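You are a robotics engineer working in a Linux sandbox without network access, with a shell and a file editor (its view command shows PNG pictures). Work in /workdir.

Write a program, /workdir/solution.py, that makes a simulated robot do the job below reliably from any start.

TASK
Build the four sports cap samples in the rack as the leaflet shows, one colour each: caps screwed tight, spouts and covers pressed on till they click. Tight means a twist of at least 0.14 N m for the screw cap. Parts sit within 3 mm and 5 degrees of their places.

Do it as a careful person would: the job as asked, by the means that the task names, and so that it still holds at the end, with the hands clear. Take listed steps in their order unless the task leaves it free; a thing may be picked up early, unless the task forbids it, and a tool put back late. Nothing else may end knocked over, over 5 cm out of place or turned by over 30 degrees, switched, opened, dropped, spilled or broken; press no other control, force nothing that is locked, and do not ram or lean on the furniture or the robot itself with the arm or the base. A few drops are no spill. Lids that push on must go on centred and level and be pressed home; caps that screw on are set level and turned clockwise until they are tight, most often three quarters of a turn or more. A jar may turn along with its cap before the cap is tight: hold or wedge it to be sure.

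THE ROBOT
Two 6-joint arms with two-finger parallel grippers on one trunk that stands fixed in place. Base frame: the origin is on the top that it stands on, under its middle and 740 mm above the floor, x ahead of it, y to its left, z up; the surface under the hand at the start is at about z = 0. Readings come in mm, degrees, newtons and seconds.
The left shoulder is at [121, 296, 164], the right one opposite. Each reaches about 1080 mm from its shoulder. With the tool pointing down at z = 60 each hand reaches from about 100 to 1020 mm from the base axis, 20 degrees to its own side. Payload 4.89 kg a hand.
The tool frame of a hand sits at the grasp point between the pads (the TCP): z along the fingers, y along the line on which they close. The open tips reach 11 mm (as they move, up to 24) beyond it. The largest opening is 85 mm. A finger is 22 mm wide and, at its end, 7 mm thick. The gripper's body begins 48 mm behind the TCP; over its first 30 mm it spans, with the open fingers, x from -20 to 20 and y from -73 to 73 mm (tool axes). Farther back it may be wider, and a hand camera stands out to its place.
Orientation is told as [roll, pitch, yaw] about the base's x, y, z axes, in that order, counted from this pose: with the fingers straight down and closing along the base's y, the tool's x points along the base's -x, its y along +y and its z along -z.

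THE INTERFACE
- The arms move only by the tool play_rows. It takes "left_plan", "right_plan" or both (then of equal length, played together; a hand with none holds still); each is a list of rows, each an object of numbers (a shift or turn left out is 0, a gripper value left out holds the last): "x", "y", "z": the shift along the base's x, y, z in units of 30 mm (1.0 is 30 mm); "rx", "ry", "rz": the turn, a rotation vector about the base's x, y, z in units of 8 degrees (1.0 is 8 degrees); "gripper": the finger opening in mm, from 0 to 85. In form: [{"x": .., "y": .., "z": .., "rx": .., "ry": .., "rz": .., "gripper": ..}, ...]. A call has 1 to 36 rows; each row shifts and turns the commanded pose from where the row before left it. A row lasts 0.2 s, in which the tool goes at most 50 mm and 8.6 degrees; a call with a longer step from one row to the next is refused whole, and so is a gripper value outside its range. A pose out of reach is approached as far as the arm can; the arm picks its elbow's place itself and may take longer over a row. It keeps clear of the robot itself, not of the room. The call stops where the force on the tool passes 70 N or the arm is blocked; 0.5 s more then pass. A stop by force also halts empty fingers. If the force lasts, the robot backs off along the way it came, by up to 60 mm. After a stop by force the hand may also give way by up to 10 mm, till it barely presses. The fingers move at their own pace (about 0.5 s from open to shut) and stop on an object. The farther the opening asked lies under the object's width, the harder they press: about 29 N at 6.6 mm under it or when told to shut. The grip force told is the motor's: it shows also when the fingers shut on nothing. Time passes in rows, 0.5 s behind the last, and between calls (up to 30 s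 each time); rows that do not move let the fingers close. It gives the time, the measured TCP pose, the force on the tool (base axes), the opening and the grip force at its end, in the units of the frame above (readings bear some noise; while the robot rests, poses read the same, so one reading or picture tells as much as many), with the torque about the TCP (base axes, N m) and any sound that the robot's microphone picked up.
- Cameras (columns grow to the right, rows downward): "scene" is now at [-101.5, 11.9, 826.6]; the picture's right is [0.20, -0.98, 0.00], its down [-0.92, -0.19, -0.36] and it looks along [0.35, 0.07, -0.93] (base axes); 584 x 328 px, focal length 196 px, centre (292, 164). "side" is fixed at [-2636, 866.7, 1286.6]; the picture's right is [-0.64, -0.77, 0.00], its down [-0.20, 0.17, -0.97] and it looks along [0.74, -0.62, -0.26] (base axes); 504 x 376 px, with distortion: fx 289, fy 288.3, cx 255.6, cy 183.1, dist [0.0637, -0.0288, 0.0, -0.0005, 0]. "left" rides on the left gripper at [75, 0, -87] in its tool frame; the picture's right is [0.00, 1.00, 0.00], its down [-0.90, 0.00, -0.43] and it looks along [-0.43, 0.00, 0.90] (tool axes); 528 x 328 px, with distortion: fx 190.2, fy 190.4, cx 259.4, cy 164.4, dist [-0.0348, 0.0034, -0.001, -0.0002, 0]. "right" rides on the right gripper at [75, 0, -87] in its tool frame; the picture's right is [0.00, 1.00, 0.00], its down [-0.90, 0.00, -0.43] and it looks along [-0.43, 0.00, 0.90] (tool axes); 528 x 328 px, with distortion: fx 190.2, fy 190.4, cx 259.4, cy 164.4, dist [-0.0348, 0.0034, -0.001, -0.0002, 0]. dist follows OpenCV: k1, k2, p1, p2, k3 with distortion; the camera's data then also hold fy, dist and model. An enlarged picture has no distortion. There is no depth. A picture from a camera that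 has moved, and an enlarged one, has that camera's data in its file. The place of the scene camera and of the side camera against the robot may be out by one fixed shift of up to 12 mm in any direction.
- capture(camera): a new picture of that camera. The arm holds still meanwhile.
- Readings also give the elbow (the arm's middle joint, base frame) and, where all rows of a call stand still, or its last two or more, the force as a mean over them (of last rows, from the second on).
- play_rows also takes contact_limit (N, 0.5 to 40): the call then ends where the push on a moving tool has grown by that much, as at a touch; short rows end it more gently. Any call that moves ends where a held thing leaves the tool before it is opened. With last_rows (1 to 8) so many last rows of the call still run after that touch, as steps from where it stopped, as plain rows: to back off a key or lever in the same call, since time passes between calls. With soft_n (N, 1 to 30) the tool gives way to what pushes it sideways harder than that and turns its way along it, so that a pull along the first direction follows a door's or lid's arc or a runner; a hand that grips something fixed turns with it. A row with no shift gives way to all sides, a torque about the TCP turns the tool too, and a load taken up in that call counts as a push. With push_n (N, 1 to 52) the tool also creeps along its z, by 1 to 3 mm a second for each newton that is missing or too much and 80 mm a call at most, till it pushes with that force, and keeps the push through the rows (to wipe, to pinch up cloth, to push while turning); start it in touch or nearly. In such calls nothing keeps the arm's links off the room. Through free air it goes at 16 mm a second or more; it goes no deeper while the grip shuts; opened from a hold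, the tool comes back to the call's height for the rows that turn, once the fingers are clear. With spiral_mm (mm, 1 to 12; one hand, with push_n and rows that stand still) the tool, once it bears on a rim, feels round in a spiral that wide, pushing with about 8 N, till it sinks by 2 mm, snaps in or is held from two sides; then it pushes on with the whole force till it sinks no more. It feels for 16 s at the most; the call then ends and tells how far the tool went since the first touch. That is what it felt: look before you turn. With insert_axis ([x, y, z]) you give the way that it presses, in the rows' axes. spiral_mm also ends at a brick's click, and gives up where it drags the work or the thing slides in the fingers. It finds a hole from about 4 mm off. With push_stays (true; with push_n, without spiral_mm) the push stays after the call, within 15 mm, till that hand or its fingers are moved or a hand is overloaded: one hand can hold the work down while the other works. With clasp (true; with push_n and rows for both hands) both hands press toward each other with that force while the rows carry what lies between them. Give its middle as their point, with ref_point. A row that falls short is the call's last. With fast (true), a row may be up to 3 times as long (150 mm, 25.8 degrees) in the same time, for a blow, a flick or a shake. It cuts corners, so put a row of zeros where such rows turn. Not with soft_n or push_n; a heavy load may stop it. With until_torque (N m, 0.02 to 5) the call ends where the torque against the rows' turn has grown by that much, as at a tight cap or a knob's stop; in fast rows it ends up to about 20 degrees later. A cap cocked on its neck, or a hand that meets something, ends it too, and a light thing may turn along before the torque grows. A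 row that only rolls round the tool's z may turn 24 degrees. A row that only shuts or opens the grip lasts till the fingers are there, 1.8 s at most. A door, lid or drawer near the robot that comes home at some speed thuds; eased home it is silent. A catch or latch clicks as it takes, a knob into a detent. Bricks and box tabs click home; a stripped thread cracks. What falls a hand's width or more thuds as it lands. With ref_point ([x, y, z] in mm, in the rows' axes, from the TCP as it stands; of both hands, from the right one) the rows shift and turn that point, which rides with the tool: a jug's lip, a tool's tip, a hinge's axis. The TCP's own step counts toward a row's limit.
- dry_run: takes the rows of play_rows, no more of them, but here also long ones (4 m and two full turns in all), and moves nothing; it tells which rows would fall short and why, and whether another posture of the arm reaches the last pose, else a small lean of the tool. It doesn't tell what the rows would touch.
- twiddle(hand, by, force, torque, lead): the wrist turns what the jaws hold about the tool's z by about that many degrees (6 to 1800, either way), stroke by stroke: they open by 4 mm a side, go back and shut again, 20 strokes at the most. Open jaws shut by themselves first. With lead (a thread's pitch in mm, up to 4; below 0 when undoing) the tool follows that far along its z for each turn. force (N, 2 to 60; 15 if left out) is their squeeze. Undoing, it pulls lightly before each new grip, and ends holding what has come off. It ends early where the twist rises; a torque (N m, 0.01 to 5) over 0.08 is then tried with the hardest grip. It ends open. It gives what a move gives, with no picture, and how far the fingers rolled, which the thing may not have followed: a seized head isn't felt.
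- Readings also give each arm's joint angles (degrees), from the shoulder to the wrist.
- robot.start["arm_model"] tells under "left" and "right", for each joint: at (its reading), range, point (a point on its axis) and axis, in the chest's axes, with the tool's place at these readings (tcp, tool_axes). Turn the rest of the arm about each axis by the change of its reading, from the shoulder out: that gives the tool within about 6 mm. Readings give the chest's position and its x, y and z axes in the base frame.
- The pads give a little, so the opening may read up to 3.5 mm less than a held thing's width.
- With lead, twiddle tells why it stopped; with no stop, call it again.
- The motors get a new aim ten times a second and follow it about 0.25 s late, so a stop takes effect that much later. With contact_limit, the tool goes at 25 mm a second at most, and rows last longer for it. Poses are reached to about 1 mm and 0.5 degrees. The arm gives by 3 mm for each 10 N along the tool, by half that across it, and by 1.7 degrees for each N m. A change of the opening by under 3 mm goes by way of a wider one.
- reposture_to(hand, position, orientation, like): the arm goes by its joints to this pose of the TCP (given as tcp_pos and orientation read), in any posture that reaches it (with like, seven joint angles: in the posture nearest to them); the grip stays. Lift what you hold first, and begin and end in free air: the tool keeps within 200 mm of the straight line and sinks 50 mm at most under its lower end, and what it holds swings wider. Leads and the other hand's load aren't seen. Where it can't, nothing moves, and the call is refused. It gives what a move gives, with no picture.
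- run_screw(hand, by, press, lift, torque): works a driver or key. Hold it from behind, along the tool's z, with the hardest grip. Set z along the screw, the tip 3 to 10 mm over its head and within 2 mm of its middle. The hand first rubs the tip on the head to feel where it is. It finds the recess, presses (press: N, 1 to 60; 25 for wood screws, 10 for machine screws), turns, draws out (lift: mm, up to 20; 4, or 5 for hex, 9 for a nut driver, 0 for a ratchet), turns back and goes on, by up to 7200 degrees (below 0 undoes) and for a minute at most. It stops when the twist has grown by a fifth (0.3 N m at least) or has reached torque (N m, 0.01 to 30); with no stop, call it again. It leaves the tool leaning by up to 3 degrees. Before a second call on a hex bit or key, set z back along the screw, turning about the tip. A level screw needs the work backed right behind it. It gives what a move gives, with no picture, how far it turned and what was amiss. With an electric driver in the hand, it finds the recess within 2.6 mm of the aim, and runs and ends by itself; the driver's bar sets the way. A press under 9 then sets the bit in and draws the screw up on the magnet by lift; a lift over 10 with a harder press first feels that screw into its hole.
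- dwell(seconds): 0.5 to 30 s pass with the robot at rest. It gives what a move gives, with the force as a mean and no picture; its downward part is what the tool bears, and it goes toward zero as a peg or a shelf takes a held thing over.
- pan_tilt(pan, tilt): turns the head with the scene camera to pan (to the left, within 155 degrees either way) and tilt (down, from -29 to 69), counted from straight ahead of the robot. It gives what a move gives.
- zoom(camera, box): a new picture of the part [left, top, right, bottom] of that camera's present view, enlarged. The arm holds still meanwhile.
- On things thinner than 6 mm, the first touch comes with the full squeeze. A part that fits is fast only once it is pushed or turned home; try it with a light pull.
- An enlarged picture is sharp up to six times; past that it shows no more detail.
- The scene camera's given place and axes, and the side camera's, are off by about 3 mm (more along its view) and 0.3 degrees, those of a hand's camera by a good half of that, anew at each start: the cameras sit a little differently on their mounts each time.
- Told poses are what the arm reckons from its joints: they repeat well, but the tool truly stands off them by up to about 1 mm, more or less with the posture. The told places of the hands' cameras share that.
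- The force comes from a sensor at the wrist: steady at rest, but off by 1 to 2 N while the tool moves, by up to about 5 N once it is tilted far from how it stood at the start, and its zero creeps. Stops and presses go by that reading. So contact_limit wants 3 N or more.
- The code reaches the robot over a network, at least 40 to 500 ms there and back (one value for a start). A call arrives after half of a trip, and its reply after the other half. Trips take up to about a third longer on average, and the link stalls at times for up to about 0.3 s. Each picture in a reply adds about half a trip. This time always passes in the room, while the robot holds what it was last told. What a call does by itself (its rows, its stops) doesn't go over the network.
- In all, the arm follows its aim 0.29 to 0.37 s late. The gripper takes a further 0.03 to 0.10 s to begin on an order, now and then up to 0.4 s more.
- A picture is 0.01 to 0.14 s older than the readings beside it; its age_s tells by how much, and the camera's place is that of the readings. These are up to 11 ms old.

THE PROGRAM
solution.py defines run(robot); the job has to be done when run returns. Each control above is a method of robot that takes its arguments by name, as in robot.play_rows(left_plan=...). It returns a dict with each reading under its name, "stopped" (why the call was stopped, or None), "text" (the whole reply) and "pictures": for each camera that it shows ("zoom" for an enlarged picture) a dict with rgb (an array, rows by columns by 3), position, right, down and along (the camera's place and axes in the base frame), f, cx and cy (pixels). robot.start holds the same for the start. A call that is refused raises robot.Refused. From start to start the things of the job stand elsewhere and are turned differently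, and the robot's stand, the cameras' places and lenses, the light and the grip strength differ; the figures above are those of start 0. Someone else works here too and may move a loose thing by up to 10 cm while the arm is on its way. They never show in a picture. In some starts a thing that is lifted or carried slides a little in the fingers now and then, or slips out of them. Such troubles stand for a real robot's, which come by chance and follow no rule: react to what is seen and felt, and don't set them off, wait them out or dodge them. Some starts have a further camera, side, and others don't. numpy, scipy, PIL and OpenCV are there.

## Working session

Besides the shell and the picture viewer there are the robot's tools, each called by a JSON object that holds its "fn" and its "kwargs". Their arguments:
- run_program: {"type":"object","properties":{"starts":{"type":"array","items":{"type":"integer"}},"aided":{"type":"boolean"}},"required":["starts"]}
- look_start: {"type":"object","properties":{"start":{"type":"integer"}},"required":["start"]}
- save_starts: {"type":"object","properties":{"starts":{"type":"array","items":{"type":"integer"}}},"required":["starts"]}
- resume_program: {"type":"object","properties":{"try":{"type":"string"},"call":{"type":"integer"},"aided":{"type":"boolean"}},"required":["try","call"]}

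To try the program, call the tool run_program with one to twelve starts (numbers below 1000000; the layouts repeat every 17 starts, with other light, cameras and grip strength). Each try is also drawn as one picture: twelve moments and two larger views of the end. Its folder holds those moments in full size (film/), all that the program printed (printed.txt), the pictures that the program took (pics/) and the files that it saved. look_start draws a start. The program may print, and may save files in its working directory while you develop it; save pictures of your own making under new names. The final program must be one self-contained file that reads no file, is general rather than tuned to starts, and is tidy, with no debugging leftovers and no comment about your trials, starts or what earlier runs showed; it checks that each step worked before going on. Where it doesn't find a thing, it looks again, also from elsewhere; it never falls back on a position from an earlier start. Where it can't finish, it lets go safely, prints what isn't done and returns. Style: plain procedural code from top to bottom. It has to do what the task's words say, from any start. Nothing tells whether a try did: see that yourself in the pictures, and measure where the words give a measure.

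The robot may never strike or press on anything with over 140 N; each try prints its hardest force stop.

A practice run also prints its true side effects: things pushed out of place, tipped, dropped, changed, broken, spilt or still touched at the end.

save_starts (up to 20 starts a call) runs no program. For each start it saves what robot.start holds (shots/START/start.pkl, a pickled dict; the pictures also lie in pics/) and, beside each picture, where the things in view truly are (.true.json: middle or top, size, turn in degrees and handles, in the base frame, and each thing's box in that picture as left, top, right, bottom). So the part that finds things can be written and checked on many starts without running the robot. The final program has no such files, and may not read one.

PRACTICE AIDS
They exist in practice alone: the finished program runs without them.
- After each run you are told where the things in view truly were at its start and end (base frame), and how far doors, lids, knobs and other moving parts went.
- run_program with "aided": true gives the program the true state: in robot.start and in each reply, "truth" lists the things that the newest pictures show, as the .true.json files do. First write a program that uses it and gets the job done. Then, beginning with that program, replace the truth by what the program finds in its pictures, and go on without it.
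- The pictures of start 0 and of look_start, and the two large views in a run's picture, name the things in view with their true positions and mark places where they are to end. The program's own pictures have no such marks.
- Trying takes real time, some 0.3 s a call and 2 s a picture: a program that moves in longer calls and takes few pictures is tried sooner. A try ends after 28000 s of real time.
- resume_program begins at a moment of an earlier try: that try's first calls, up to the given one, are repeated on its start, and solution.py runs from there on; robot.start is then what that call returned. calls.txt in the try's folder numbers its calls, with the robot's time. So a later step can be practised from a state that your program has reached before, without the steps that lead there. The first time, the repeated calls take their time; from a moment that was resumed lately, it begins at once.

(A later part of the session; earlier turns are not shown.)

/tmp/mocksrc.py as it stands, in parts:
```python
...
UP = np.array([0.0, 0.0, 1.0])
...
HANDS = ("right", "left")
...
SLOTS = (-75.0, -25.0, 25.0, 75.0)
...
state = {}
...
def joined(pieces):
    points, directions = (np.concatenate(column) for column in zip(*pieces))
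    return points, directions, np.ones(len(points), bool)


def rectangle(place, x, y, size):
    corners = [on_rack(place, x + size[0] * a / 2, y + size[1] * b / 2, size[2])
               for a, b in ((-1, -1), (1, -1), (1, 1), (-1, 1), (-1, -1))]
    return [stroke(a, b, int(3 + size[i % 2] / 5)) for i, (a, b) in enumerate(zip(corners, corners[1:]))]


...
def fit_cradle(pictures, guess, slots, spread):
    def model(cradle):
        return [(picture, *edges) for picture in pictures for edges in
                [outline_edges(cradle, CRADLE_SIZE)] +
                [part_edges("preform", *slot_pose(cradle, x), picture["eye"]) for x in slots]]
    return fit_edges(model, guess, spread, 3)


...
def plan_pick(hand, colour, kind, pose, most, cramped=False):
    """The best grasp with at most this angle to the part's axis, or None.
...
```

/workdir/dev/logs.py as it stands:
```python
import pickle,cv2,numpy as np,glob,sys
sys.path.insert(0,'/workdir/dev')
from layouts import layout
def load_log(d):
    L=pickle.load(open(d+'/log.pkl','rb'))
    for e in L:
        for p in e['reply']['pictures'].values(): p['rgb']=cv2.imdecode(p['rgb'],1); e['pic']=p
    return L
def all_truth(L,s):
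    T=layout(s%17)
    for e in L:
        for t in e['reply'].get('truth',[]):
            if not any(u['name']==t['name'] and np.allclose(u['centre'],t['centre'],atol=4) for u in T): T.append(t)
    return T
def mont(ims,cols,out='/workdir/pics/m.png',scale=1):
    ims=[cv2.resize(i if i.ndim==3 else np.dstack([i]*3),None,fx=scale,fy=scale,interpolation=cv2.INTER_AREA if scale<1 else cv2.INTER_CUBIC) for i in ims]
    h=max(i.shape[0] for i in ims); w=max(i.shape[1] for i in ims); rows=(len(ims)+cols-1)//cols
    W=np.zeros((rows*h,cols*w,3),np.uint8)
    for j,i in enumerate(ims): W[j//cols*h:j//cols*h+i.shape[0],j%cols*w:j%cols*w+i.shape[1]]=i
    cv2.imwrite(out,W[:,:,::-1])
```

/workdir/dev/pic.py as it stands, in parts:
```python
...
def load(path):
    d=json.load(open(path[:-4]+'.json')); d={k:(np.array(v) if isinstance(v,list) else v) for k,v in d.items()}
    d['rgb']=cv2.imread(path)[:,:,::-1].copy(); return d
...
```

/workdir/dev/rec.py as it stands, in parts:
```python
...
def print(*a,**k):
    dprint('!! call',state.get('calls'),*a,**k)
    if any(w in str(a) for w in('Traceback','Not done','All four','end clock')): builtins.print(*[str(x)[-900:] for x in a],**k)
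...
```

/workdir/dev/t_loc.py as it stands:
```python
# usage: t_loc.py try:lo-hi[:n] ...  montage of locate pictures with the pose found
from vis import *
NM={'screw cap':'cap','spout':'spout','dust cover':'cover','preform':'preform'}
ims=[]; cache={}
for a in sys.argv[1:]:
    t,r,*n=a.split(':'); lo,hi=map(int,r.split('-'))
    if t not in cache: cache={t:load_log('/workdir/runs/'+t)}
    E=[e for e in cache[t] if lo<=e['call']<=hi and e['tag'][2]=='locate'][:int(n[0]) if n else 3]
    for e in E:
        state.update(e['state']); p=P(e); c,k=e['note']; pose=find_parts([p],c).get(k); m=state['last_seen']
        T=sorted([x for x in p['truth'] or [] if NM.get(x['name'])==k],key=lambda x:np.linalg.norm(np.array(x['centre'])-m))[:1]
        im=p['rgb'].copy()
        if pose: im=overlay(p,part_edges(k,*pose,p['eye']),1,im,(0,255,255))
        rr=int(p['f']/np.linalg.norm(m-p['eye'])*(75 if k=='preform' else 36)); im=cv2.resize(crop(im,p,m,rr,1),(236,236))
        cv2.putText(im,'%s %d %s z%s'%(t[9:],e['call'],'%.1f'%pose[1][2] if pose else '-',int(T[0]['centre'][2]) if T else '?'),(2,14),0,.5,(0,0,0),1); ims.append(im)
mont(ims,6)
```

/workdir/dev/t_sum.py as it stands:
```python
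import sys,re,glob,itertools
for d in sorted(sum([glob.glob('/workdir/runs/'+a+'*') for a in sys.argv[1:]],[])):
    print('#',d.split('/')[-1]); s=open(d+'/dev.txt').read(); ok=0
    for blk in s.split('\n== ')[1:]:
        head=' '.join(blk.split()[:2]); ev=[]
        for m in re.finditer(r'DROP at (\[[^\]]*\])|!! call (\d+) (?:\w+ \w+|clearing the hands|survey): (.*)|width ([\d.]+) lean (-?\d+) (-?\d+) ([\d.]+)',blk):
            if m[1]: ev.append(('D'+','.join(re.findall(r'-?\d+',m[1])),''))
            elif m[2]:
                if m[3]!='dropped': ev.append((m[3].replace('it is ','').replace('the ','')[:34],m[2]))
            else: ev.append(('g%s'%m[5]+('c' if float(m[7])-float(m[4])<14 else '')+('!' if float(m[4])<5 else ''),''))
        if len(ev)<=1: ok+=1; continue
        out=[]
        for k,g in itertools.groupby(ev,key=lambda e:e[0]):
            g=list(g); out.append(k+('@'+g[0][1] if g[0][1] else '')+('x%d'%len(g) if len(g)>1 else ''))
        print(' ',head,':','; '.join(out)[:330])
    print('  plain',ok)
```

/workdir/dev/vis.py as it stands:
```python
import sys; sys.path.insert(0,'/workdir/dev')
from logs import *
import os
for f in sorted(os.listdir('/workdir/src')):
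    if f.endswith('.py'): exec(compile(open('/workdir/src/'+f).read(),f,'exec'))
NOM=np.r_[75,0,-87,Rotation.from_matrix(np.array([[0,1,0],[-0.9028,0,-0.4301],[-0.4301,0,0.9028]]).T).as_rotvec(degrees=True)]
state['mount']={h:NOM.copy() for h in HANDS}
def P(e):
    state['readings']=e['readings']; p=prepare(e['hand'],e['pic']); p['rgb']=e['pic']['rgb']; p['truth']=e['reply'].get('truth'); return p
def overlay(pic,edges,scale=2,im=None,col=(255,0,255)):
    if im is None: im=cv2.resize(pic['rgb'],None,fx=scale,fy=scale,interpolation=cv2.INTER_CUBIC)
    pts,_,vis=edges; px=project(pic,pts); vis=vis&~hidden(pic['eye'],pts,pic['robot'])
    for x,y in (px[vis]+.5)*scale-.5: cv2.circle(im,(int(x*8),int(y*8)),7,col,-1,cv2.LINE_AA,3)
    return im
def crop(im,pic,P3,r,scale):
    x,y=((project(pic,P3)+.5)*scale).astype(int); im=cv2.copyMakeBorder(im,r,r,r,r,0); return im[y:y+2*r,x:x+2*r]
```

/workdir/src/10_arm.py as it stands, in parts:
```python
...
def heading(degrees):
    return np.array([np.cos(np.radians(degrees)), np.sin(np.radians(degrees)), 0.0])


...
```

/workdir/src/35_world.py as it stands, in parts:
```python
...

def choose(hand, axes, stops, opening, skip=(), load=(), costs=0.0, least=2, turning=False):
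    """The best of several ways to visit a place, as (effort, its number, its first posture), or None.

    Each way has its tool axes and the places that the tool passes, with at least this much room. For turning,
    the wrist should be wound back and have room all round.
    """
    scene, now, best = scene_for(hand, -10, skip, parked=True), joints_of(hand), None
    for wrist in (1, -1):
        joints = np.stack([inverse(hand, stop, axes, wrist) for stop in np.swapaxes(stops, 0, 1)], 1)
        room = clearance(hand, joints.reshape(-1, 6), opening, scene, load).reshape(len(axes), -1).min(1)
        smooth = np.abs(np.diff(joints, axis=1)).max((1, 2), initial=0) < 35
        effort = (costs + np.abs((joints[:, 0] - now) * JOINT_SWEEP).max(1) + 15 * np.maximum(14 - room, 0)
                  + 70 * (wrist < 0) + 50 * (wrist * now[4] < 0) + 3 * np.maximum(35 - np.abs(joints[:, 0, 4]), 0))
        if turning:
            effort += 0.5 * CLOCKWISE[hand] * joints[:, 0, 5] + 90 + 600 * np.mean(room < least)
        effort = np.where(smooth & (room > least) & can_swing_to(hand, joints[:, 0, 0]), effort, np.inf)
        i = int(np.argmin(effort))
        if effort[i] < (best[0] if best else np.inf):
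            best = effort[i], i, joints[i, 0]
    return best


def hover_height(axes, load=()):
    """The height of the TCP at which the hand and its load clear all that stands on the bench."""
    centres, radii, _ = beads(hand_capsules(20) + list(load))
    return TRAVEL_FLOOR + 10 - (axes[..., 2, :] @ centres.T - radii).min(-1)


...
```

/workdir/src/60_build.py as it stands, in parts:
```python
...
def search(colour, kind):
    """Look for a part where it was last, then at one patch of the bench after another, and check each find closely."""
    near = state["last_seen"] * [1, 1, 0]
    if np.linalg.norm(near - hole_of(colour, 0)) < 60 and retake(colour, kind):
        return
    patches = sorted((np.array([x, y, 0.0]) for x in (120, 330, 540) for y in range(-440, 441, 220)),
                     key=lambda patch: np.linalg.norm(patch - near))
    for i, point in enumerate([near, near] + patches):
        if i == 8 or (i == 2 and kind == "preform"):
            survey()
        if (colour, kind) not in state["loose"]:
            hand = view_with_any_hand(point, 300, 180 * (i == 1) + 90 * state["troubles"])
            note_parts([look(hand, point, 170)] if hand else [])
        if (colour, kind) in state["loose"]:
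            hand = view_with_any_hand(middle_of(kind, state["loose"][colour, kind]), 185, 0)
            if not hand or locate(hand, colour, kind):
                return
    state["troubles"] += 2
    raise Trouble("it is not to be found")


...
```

View /workdir/runs/032_start1/film.png

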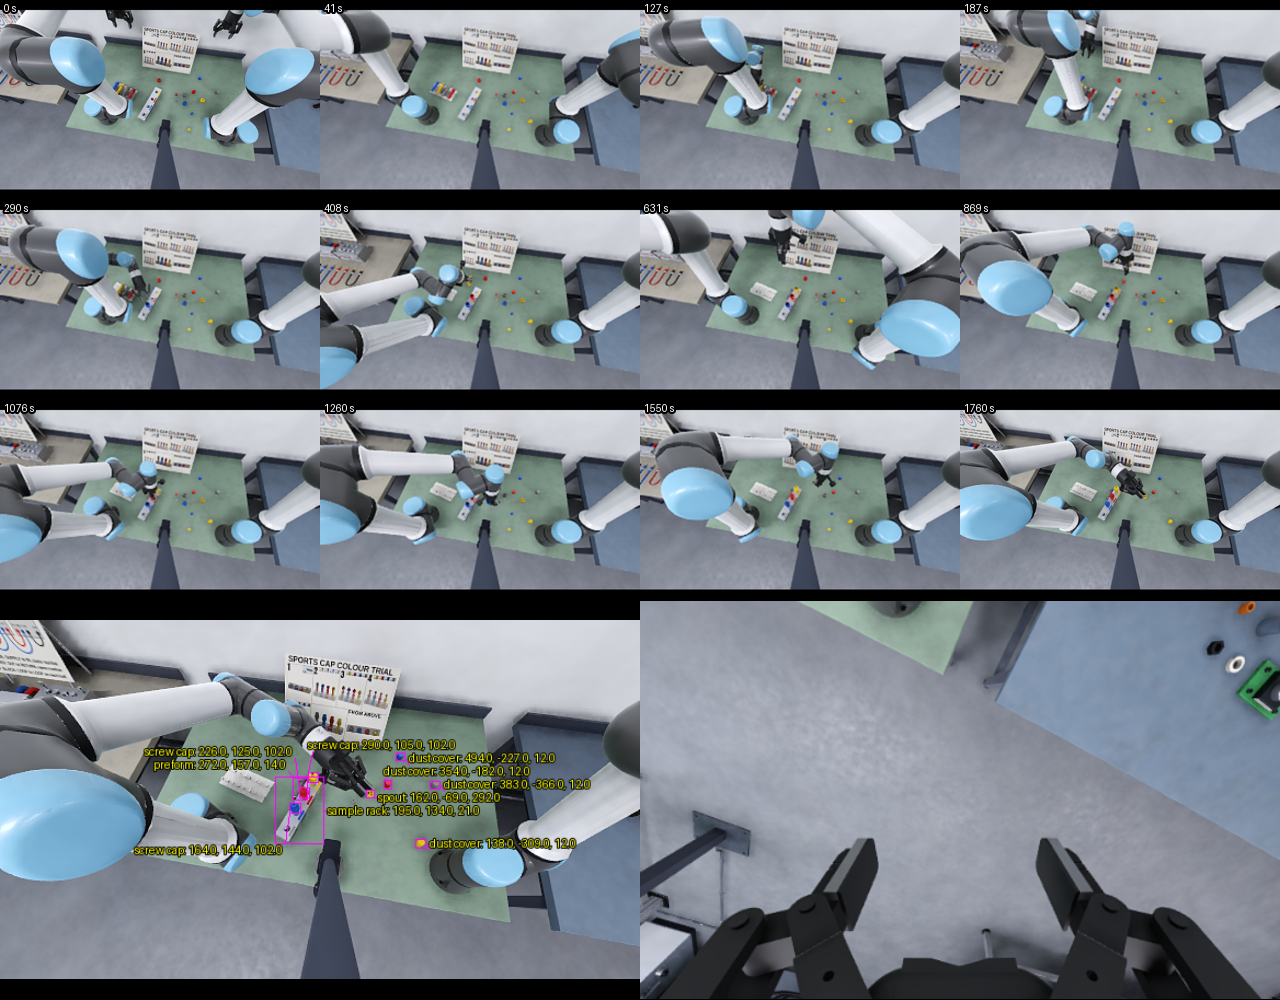

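```bash
cd /workdir/dev && export OMP_NUM_THREADS=1 OPENBLAS_NUM_THREADS=1
cat > t_tmp.py <<'E'
from vis import *
L=load_log('/workdir/runs/032_start15'); e=[e for e in L if e['call']>30][0]; state.update(e['state']); state['readings']=e['readings']
state['loose']={}; state['slots']={}; state['boxes']={'leaflet':state['boxes']['leaflet']}; state['troubles']=0
src=open('/workdir/src/35_world.py').read(); i=src.index('def choose'); j=src.index('def hover_height')
def feas(kind,pose,most): return any(plan_pick(h,'red',kind,pose,most) for h in HANDS)
res={}
pts=[(x,y) for x in range(20,640,50) for y in range(-560,561,70)]
for name,w in (('both','(1, -1)'),('plus','(1,)')):
    exec(src[i:j].replace('(1, -1)',w))
    res[name]=np.array([[feas('spout',(np.array([x,y,0.]),UP),2),np.mean([feas('preform',(np.array([x,y,24.])-46*heading(a),heading(a)),72) for a in (0,90,180,270)])] for x,y in pts])
for k in (0,1):
  print('spout' if k==0 else 'preform',res['both'][:,k].mean(),res['plus'][:,k].mean())
  for a,b in zip(res['both'][:,k].reshape(13,-1),res['plus'][:,k].reshape(13,-1)): print(''.join('%d'%(4*v) for v in a),' ',''.join('%d'%(4*v) for v in b))
E
timeout 570 python3 t_tmp.py; grep -c reposture ../runs/028*/calls.txt ../runs/032*/calls.txt | tr '\n' ' ' | sed 's/..\/runs\///g; s/\/calls.txt//g'
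```

```text
spout 0.6968325791855203 0.6968325791855203
00004440004440000   00004440004440000
00000444044400000   00000444044400000
00004444444440000   00004444444440000
00004444444440000   00004444444440000
00044444444444000   00044444444444000
00044444444444000   00044444444444000
44444444444444444   44444444444444444
44444444444444444   44444444444444444
44444444444444444   44444444444444444
44444444444444444   44444444444444444
44444444440004444   44444444440004444
44444440000000444   44444440000000444
44444440000000444   44444440000000444
preform 0.6606334841628959 0.6606334841628959
10001330003310001   10001330003310001
10001342124310001   10001342124310001
20002443334420002   20002443334420002
21012444344421012   21012444344421012
21223444444432212   21223444444432212
33334444444443333   33334444444443333
33344444444444333   33344444444444333
44444444444444444   44444444444444444
44444444444444444   44444444444444444
44444444444444444   44444444444444444
44444442110000444   44444442110000444
33333320000000233   33333320000000233
33333310000000233   33333310000000233
028_start102:0 028_start104:0 028_start105:0 028_start106:0 028_start107:0 028_start108:0 028_start109:0 028_start110:0 028_start111:0 028_start112:0 028_start113:0 028_start118:0 032_start0:0 032_start1:0 032_start11:0 032_start12:2 032_start13:0 032_start15:2 
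```

```bash
cd /workdir/dev && export OMP_NUM_THREADS=1 OPENBLAS_NUM_THREADS=1 && sed -i "s/exec(src\[i:j\].replace('(1, -1)',w))/exec(src[i:j].replace('(1, -1)',w),sys.modules['vis'].__dict__)/" t_tmp.py && timeout 570 python3 t_tmp.py
```

```text
spout 0.6968325791855203 0.6968325791855203
00004440004440000   00004440004440000
00000444044400000   00000444044400000
00004444444440000   00004444444440000
00004444444440000   00004444444440000
00044444444444000   00044444444444000
00044444444444000   00044444444444000
44444444444444444   44444444444444444
44444444444444444   44444444444444444
44444444444444444   44444444444444444
44444444444444444   44444444444444444
44444444440004444   44444444440004444
44444440000000444   44444440000000444
44444440000000444   44444440000000444
preform 0.6606334841628959 0.6561085972850679
10001330003310001   10001330003310001
10001342124310001   10001342124310001
20002443334420002   20002443334420002
21012444344421012   21012444344421012
21223444444432212   21223444444432212
33334444444443333   33334444444443333
33344444444444333   33344444444444333
44444444444444444   43344444444444334
44444444444444444   44444444444444444
44444444444444444   44444444444444444
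44444442110000444   44444442110000444
33333320000000233   33333320000000233
33333310000000233   33333310000000233
```

```bash
cd /workdir/dev && export OMP_NUM_THREADS=1 OPENBLAS_NUM_THREADS=1 && python3 -c "
import pickle,glob
print([ (round(pickle.load(open(f,'rb'))['left_joint angles'][5]),round(pickle.load(open(f,'rb'))['right_joint angles'][5])) for f in sorted(glob.glob('../shots/*/start.pkl'))])"; cat > t_tmp.py <<'E'
from vis import *
L=load_log('/workdir/runs/028_start110'); E=[e for e in L if e['tag'][2]=='locate' and e['note'][1]=='preform']; ims=[]
for e in E[2:4]:
    state.update(e['state']); p=P(e); c=fit_cradle([p],state['cradle'],state['slots'].values(),(6,6,2))[0]
    im=cv2.resize(p['rgb'],None,fx=2.5,fy=2.5,interpolation=cv2.INTER_CUBIC)
    pieces=[]
    for y in (-22.5,22.5):
        pieces+=rectangle(c,0,y,(196,6,12.5))
        for x in SLOTS:
            for s in (-1,1): pieces+=rectangle(c,x+15*s,y,(4,6,24))
    im=overlay(p,joined(pieces),2.5,im); ims.append(im[:,200:1120])
mont(ims,2,scale=.78)
E
python3 t_tmp.py
```

```text
[(90, 90), (90, 90), (90, 90), (90, 90), (90, 90), (90, 90), (90, 90), (90, 90), (90, 90), (90, 90), (90, 90), (90, 90), (90, 90), (90, 90), (90, 90), (90, 90), (90, 90)]
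```

View /workdir/pics/m.png

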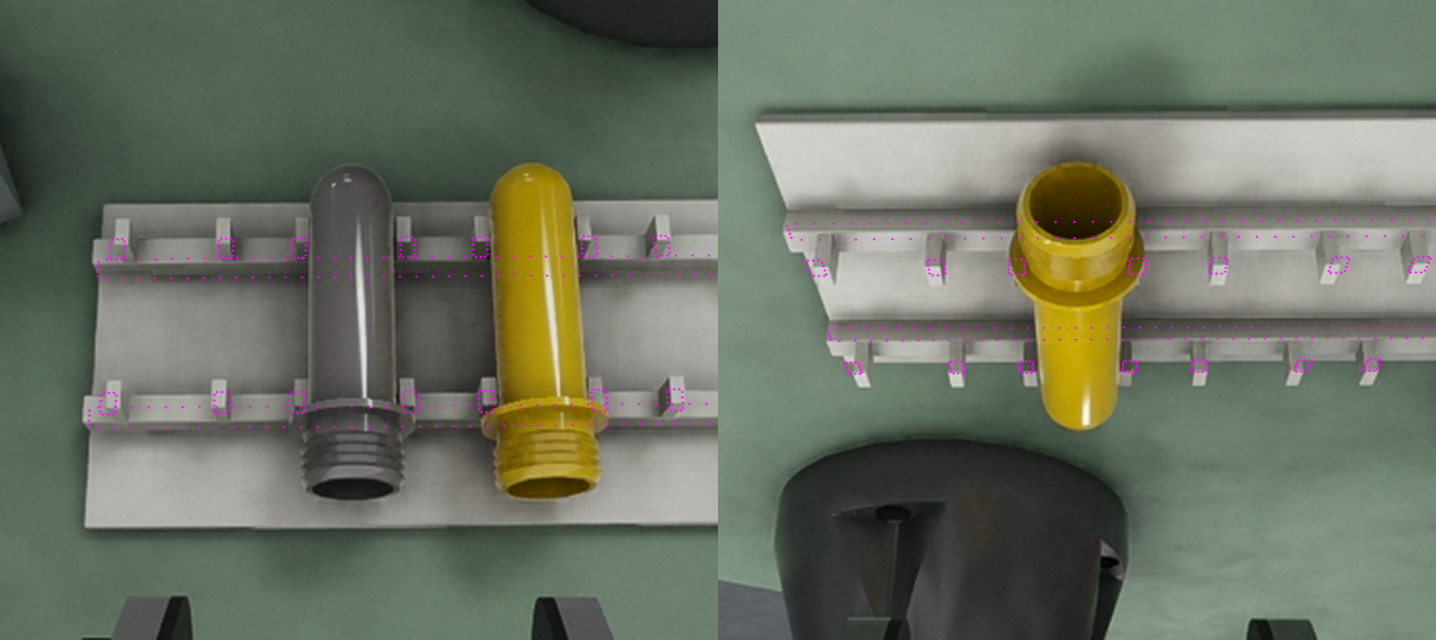

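```bash
cd /workdir; ls; wc -l src/*; cat build.sh
```

```text
build.sh
dev
mont.py
pics
runs
shots
solution.py
src
start0
   73 src/00_head.py
  185 src/10_arm.py
  201 src/20_motion.py
  199 src/30_picture.py
  119 src/35_world.py
  213 src/40_find.py
  180 src/45_look.py
  178 src/50_carry.py
  373 src/60_build.py
 1721 total
#!/bin/bash
# ./build.sh dev [extra.py] | final
cd /workdir
python3 - "$@" <<'P'
import sys,glob,re
parts=[open(f).read().rstrip()+'\n' for f in sorted(glob.glob('src/*.py'))]
s='\n\n'.join(parts)
if sys.argv[1]=='final':
    s=''.join(l for l in s.splitlines(True) if not l.rstrip().endswith('#DEV'))
else:
    s=''.join(l.replace('print(','dprint(') if l.rstrip().endswith('#DEV') else l for l in s.splitlines(True))
    s+=open('dev/rec.py').read()
    for f in sys.argv[2:]: s+='\n'+open(f).read()
open('solution.py','w').write(s); compile(s,'solution.py','exec'); print(len(s.splitlines()),'lines')
P
```

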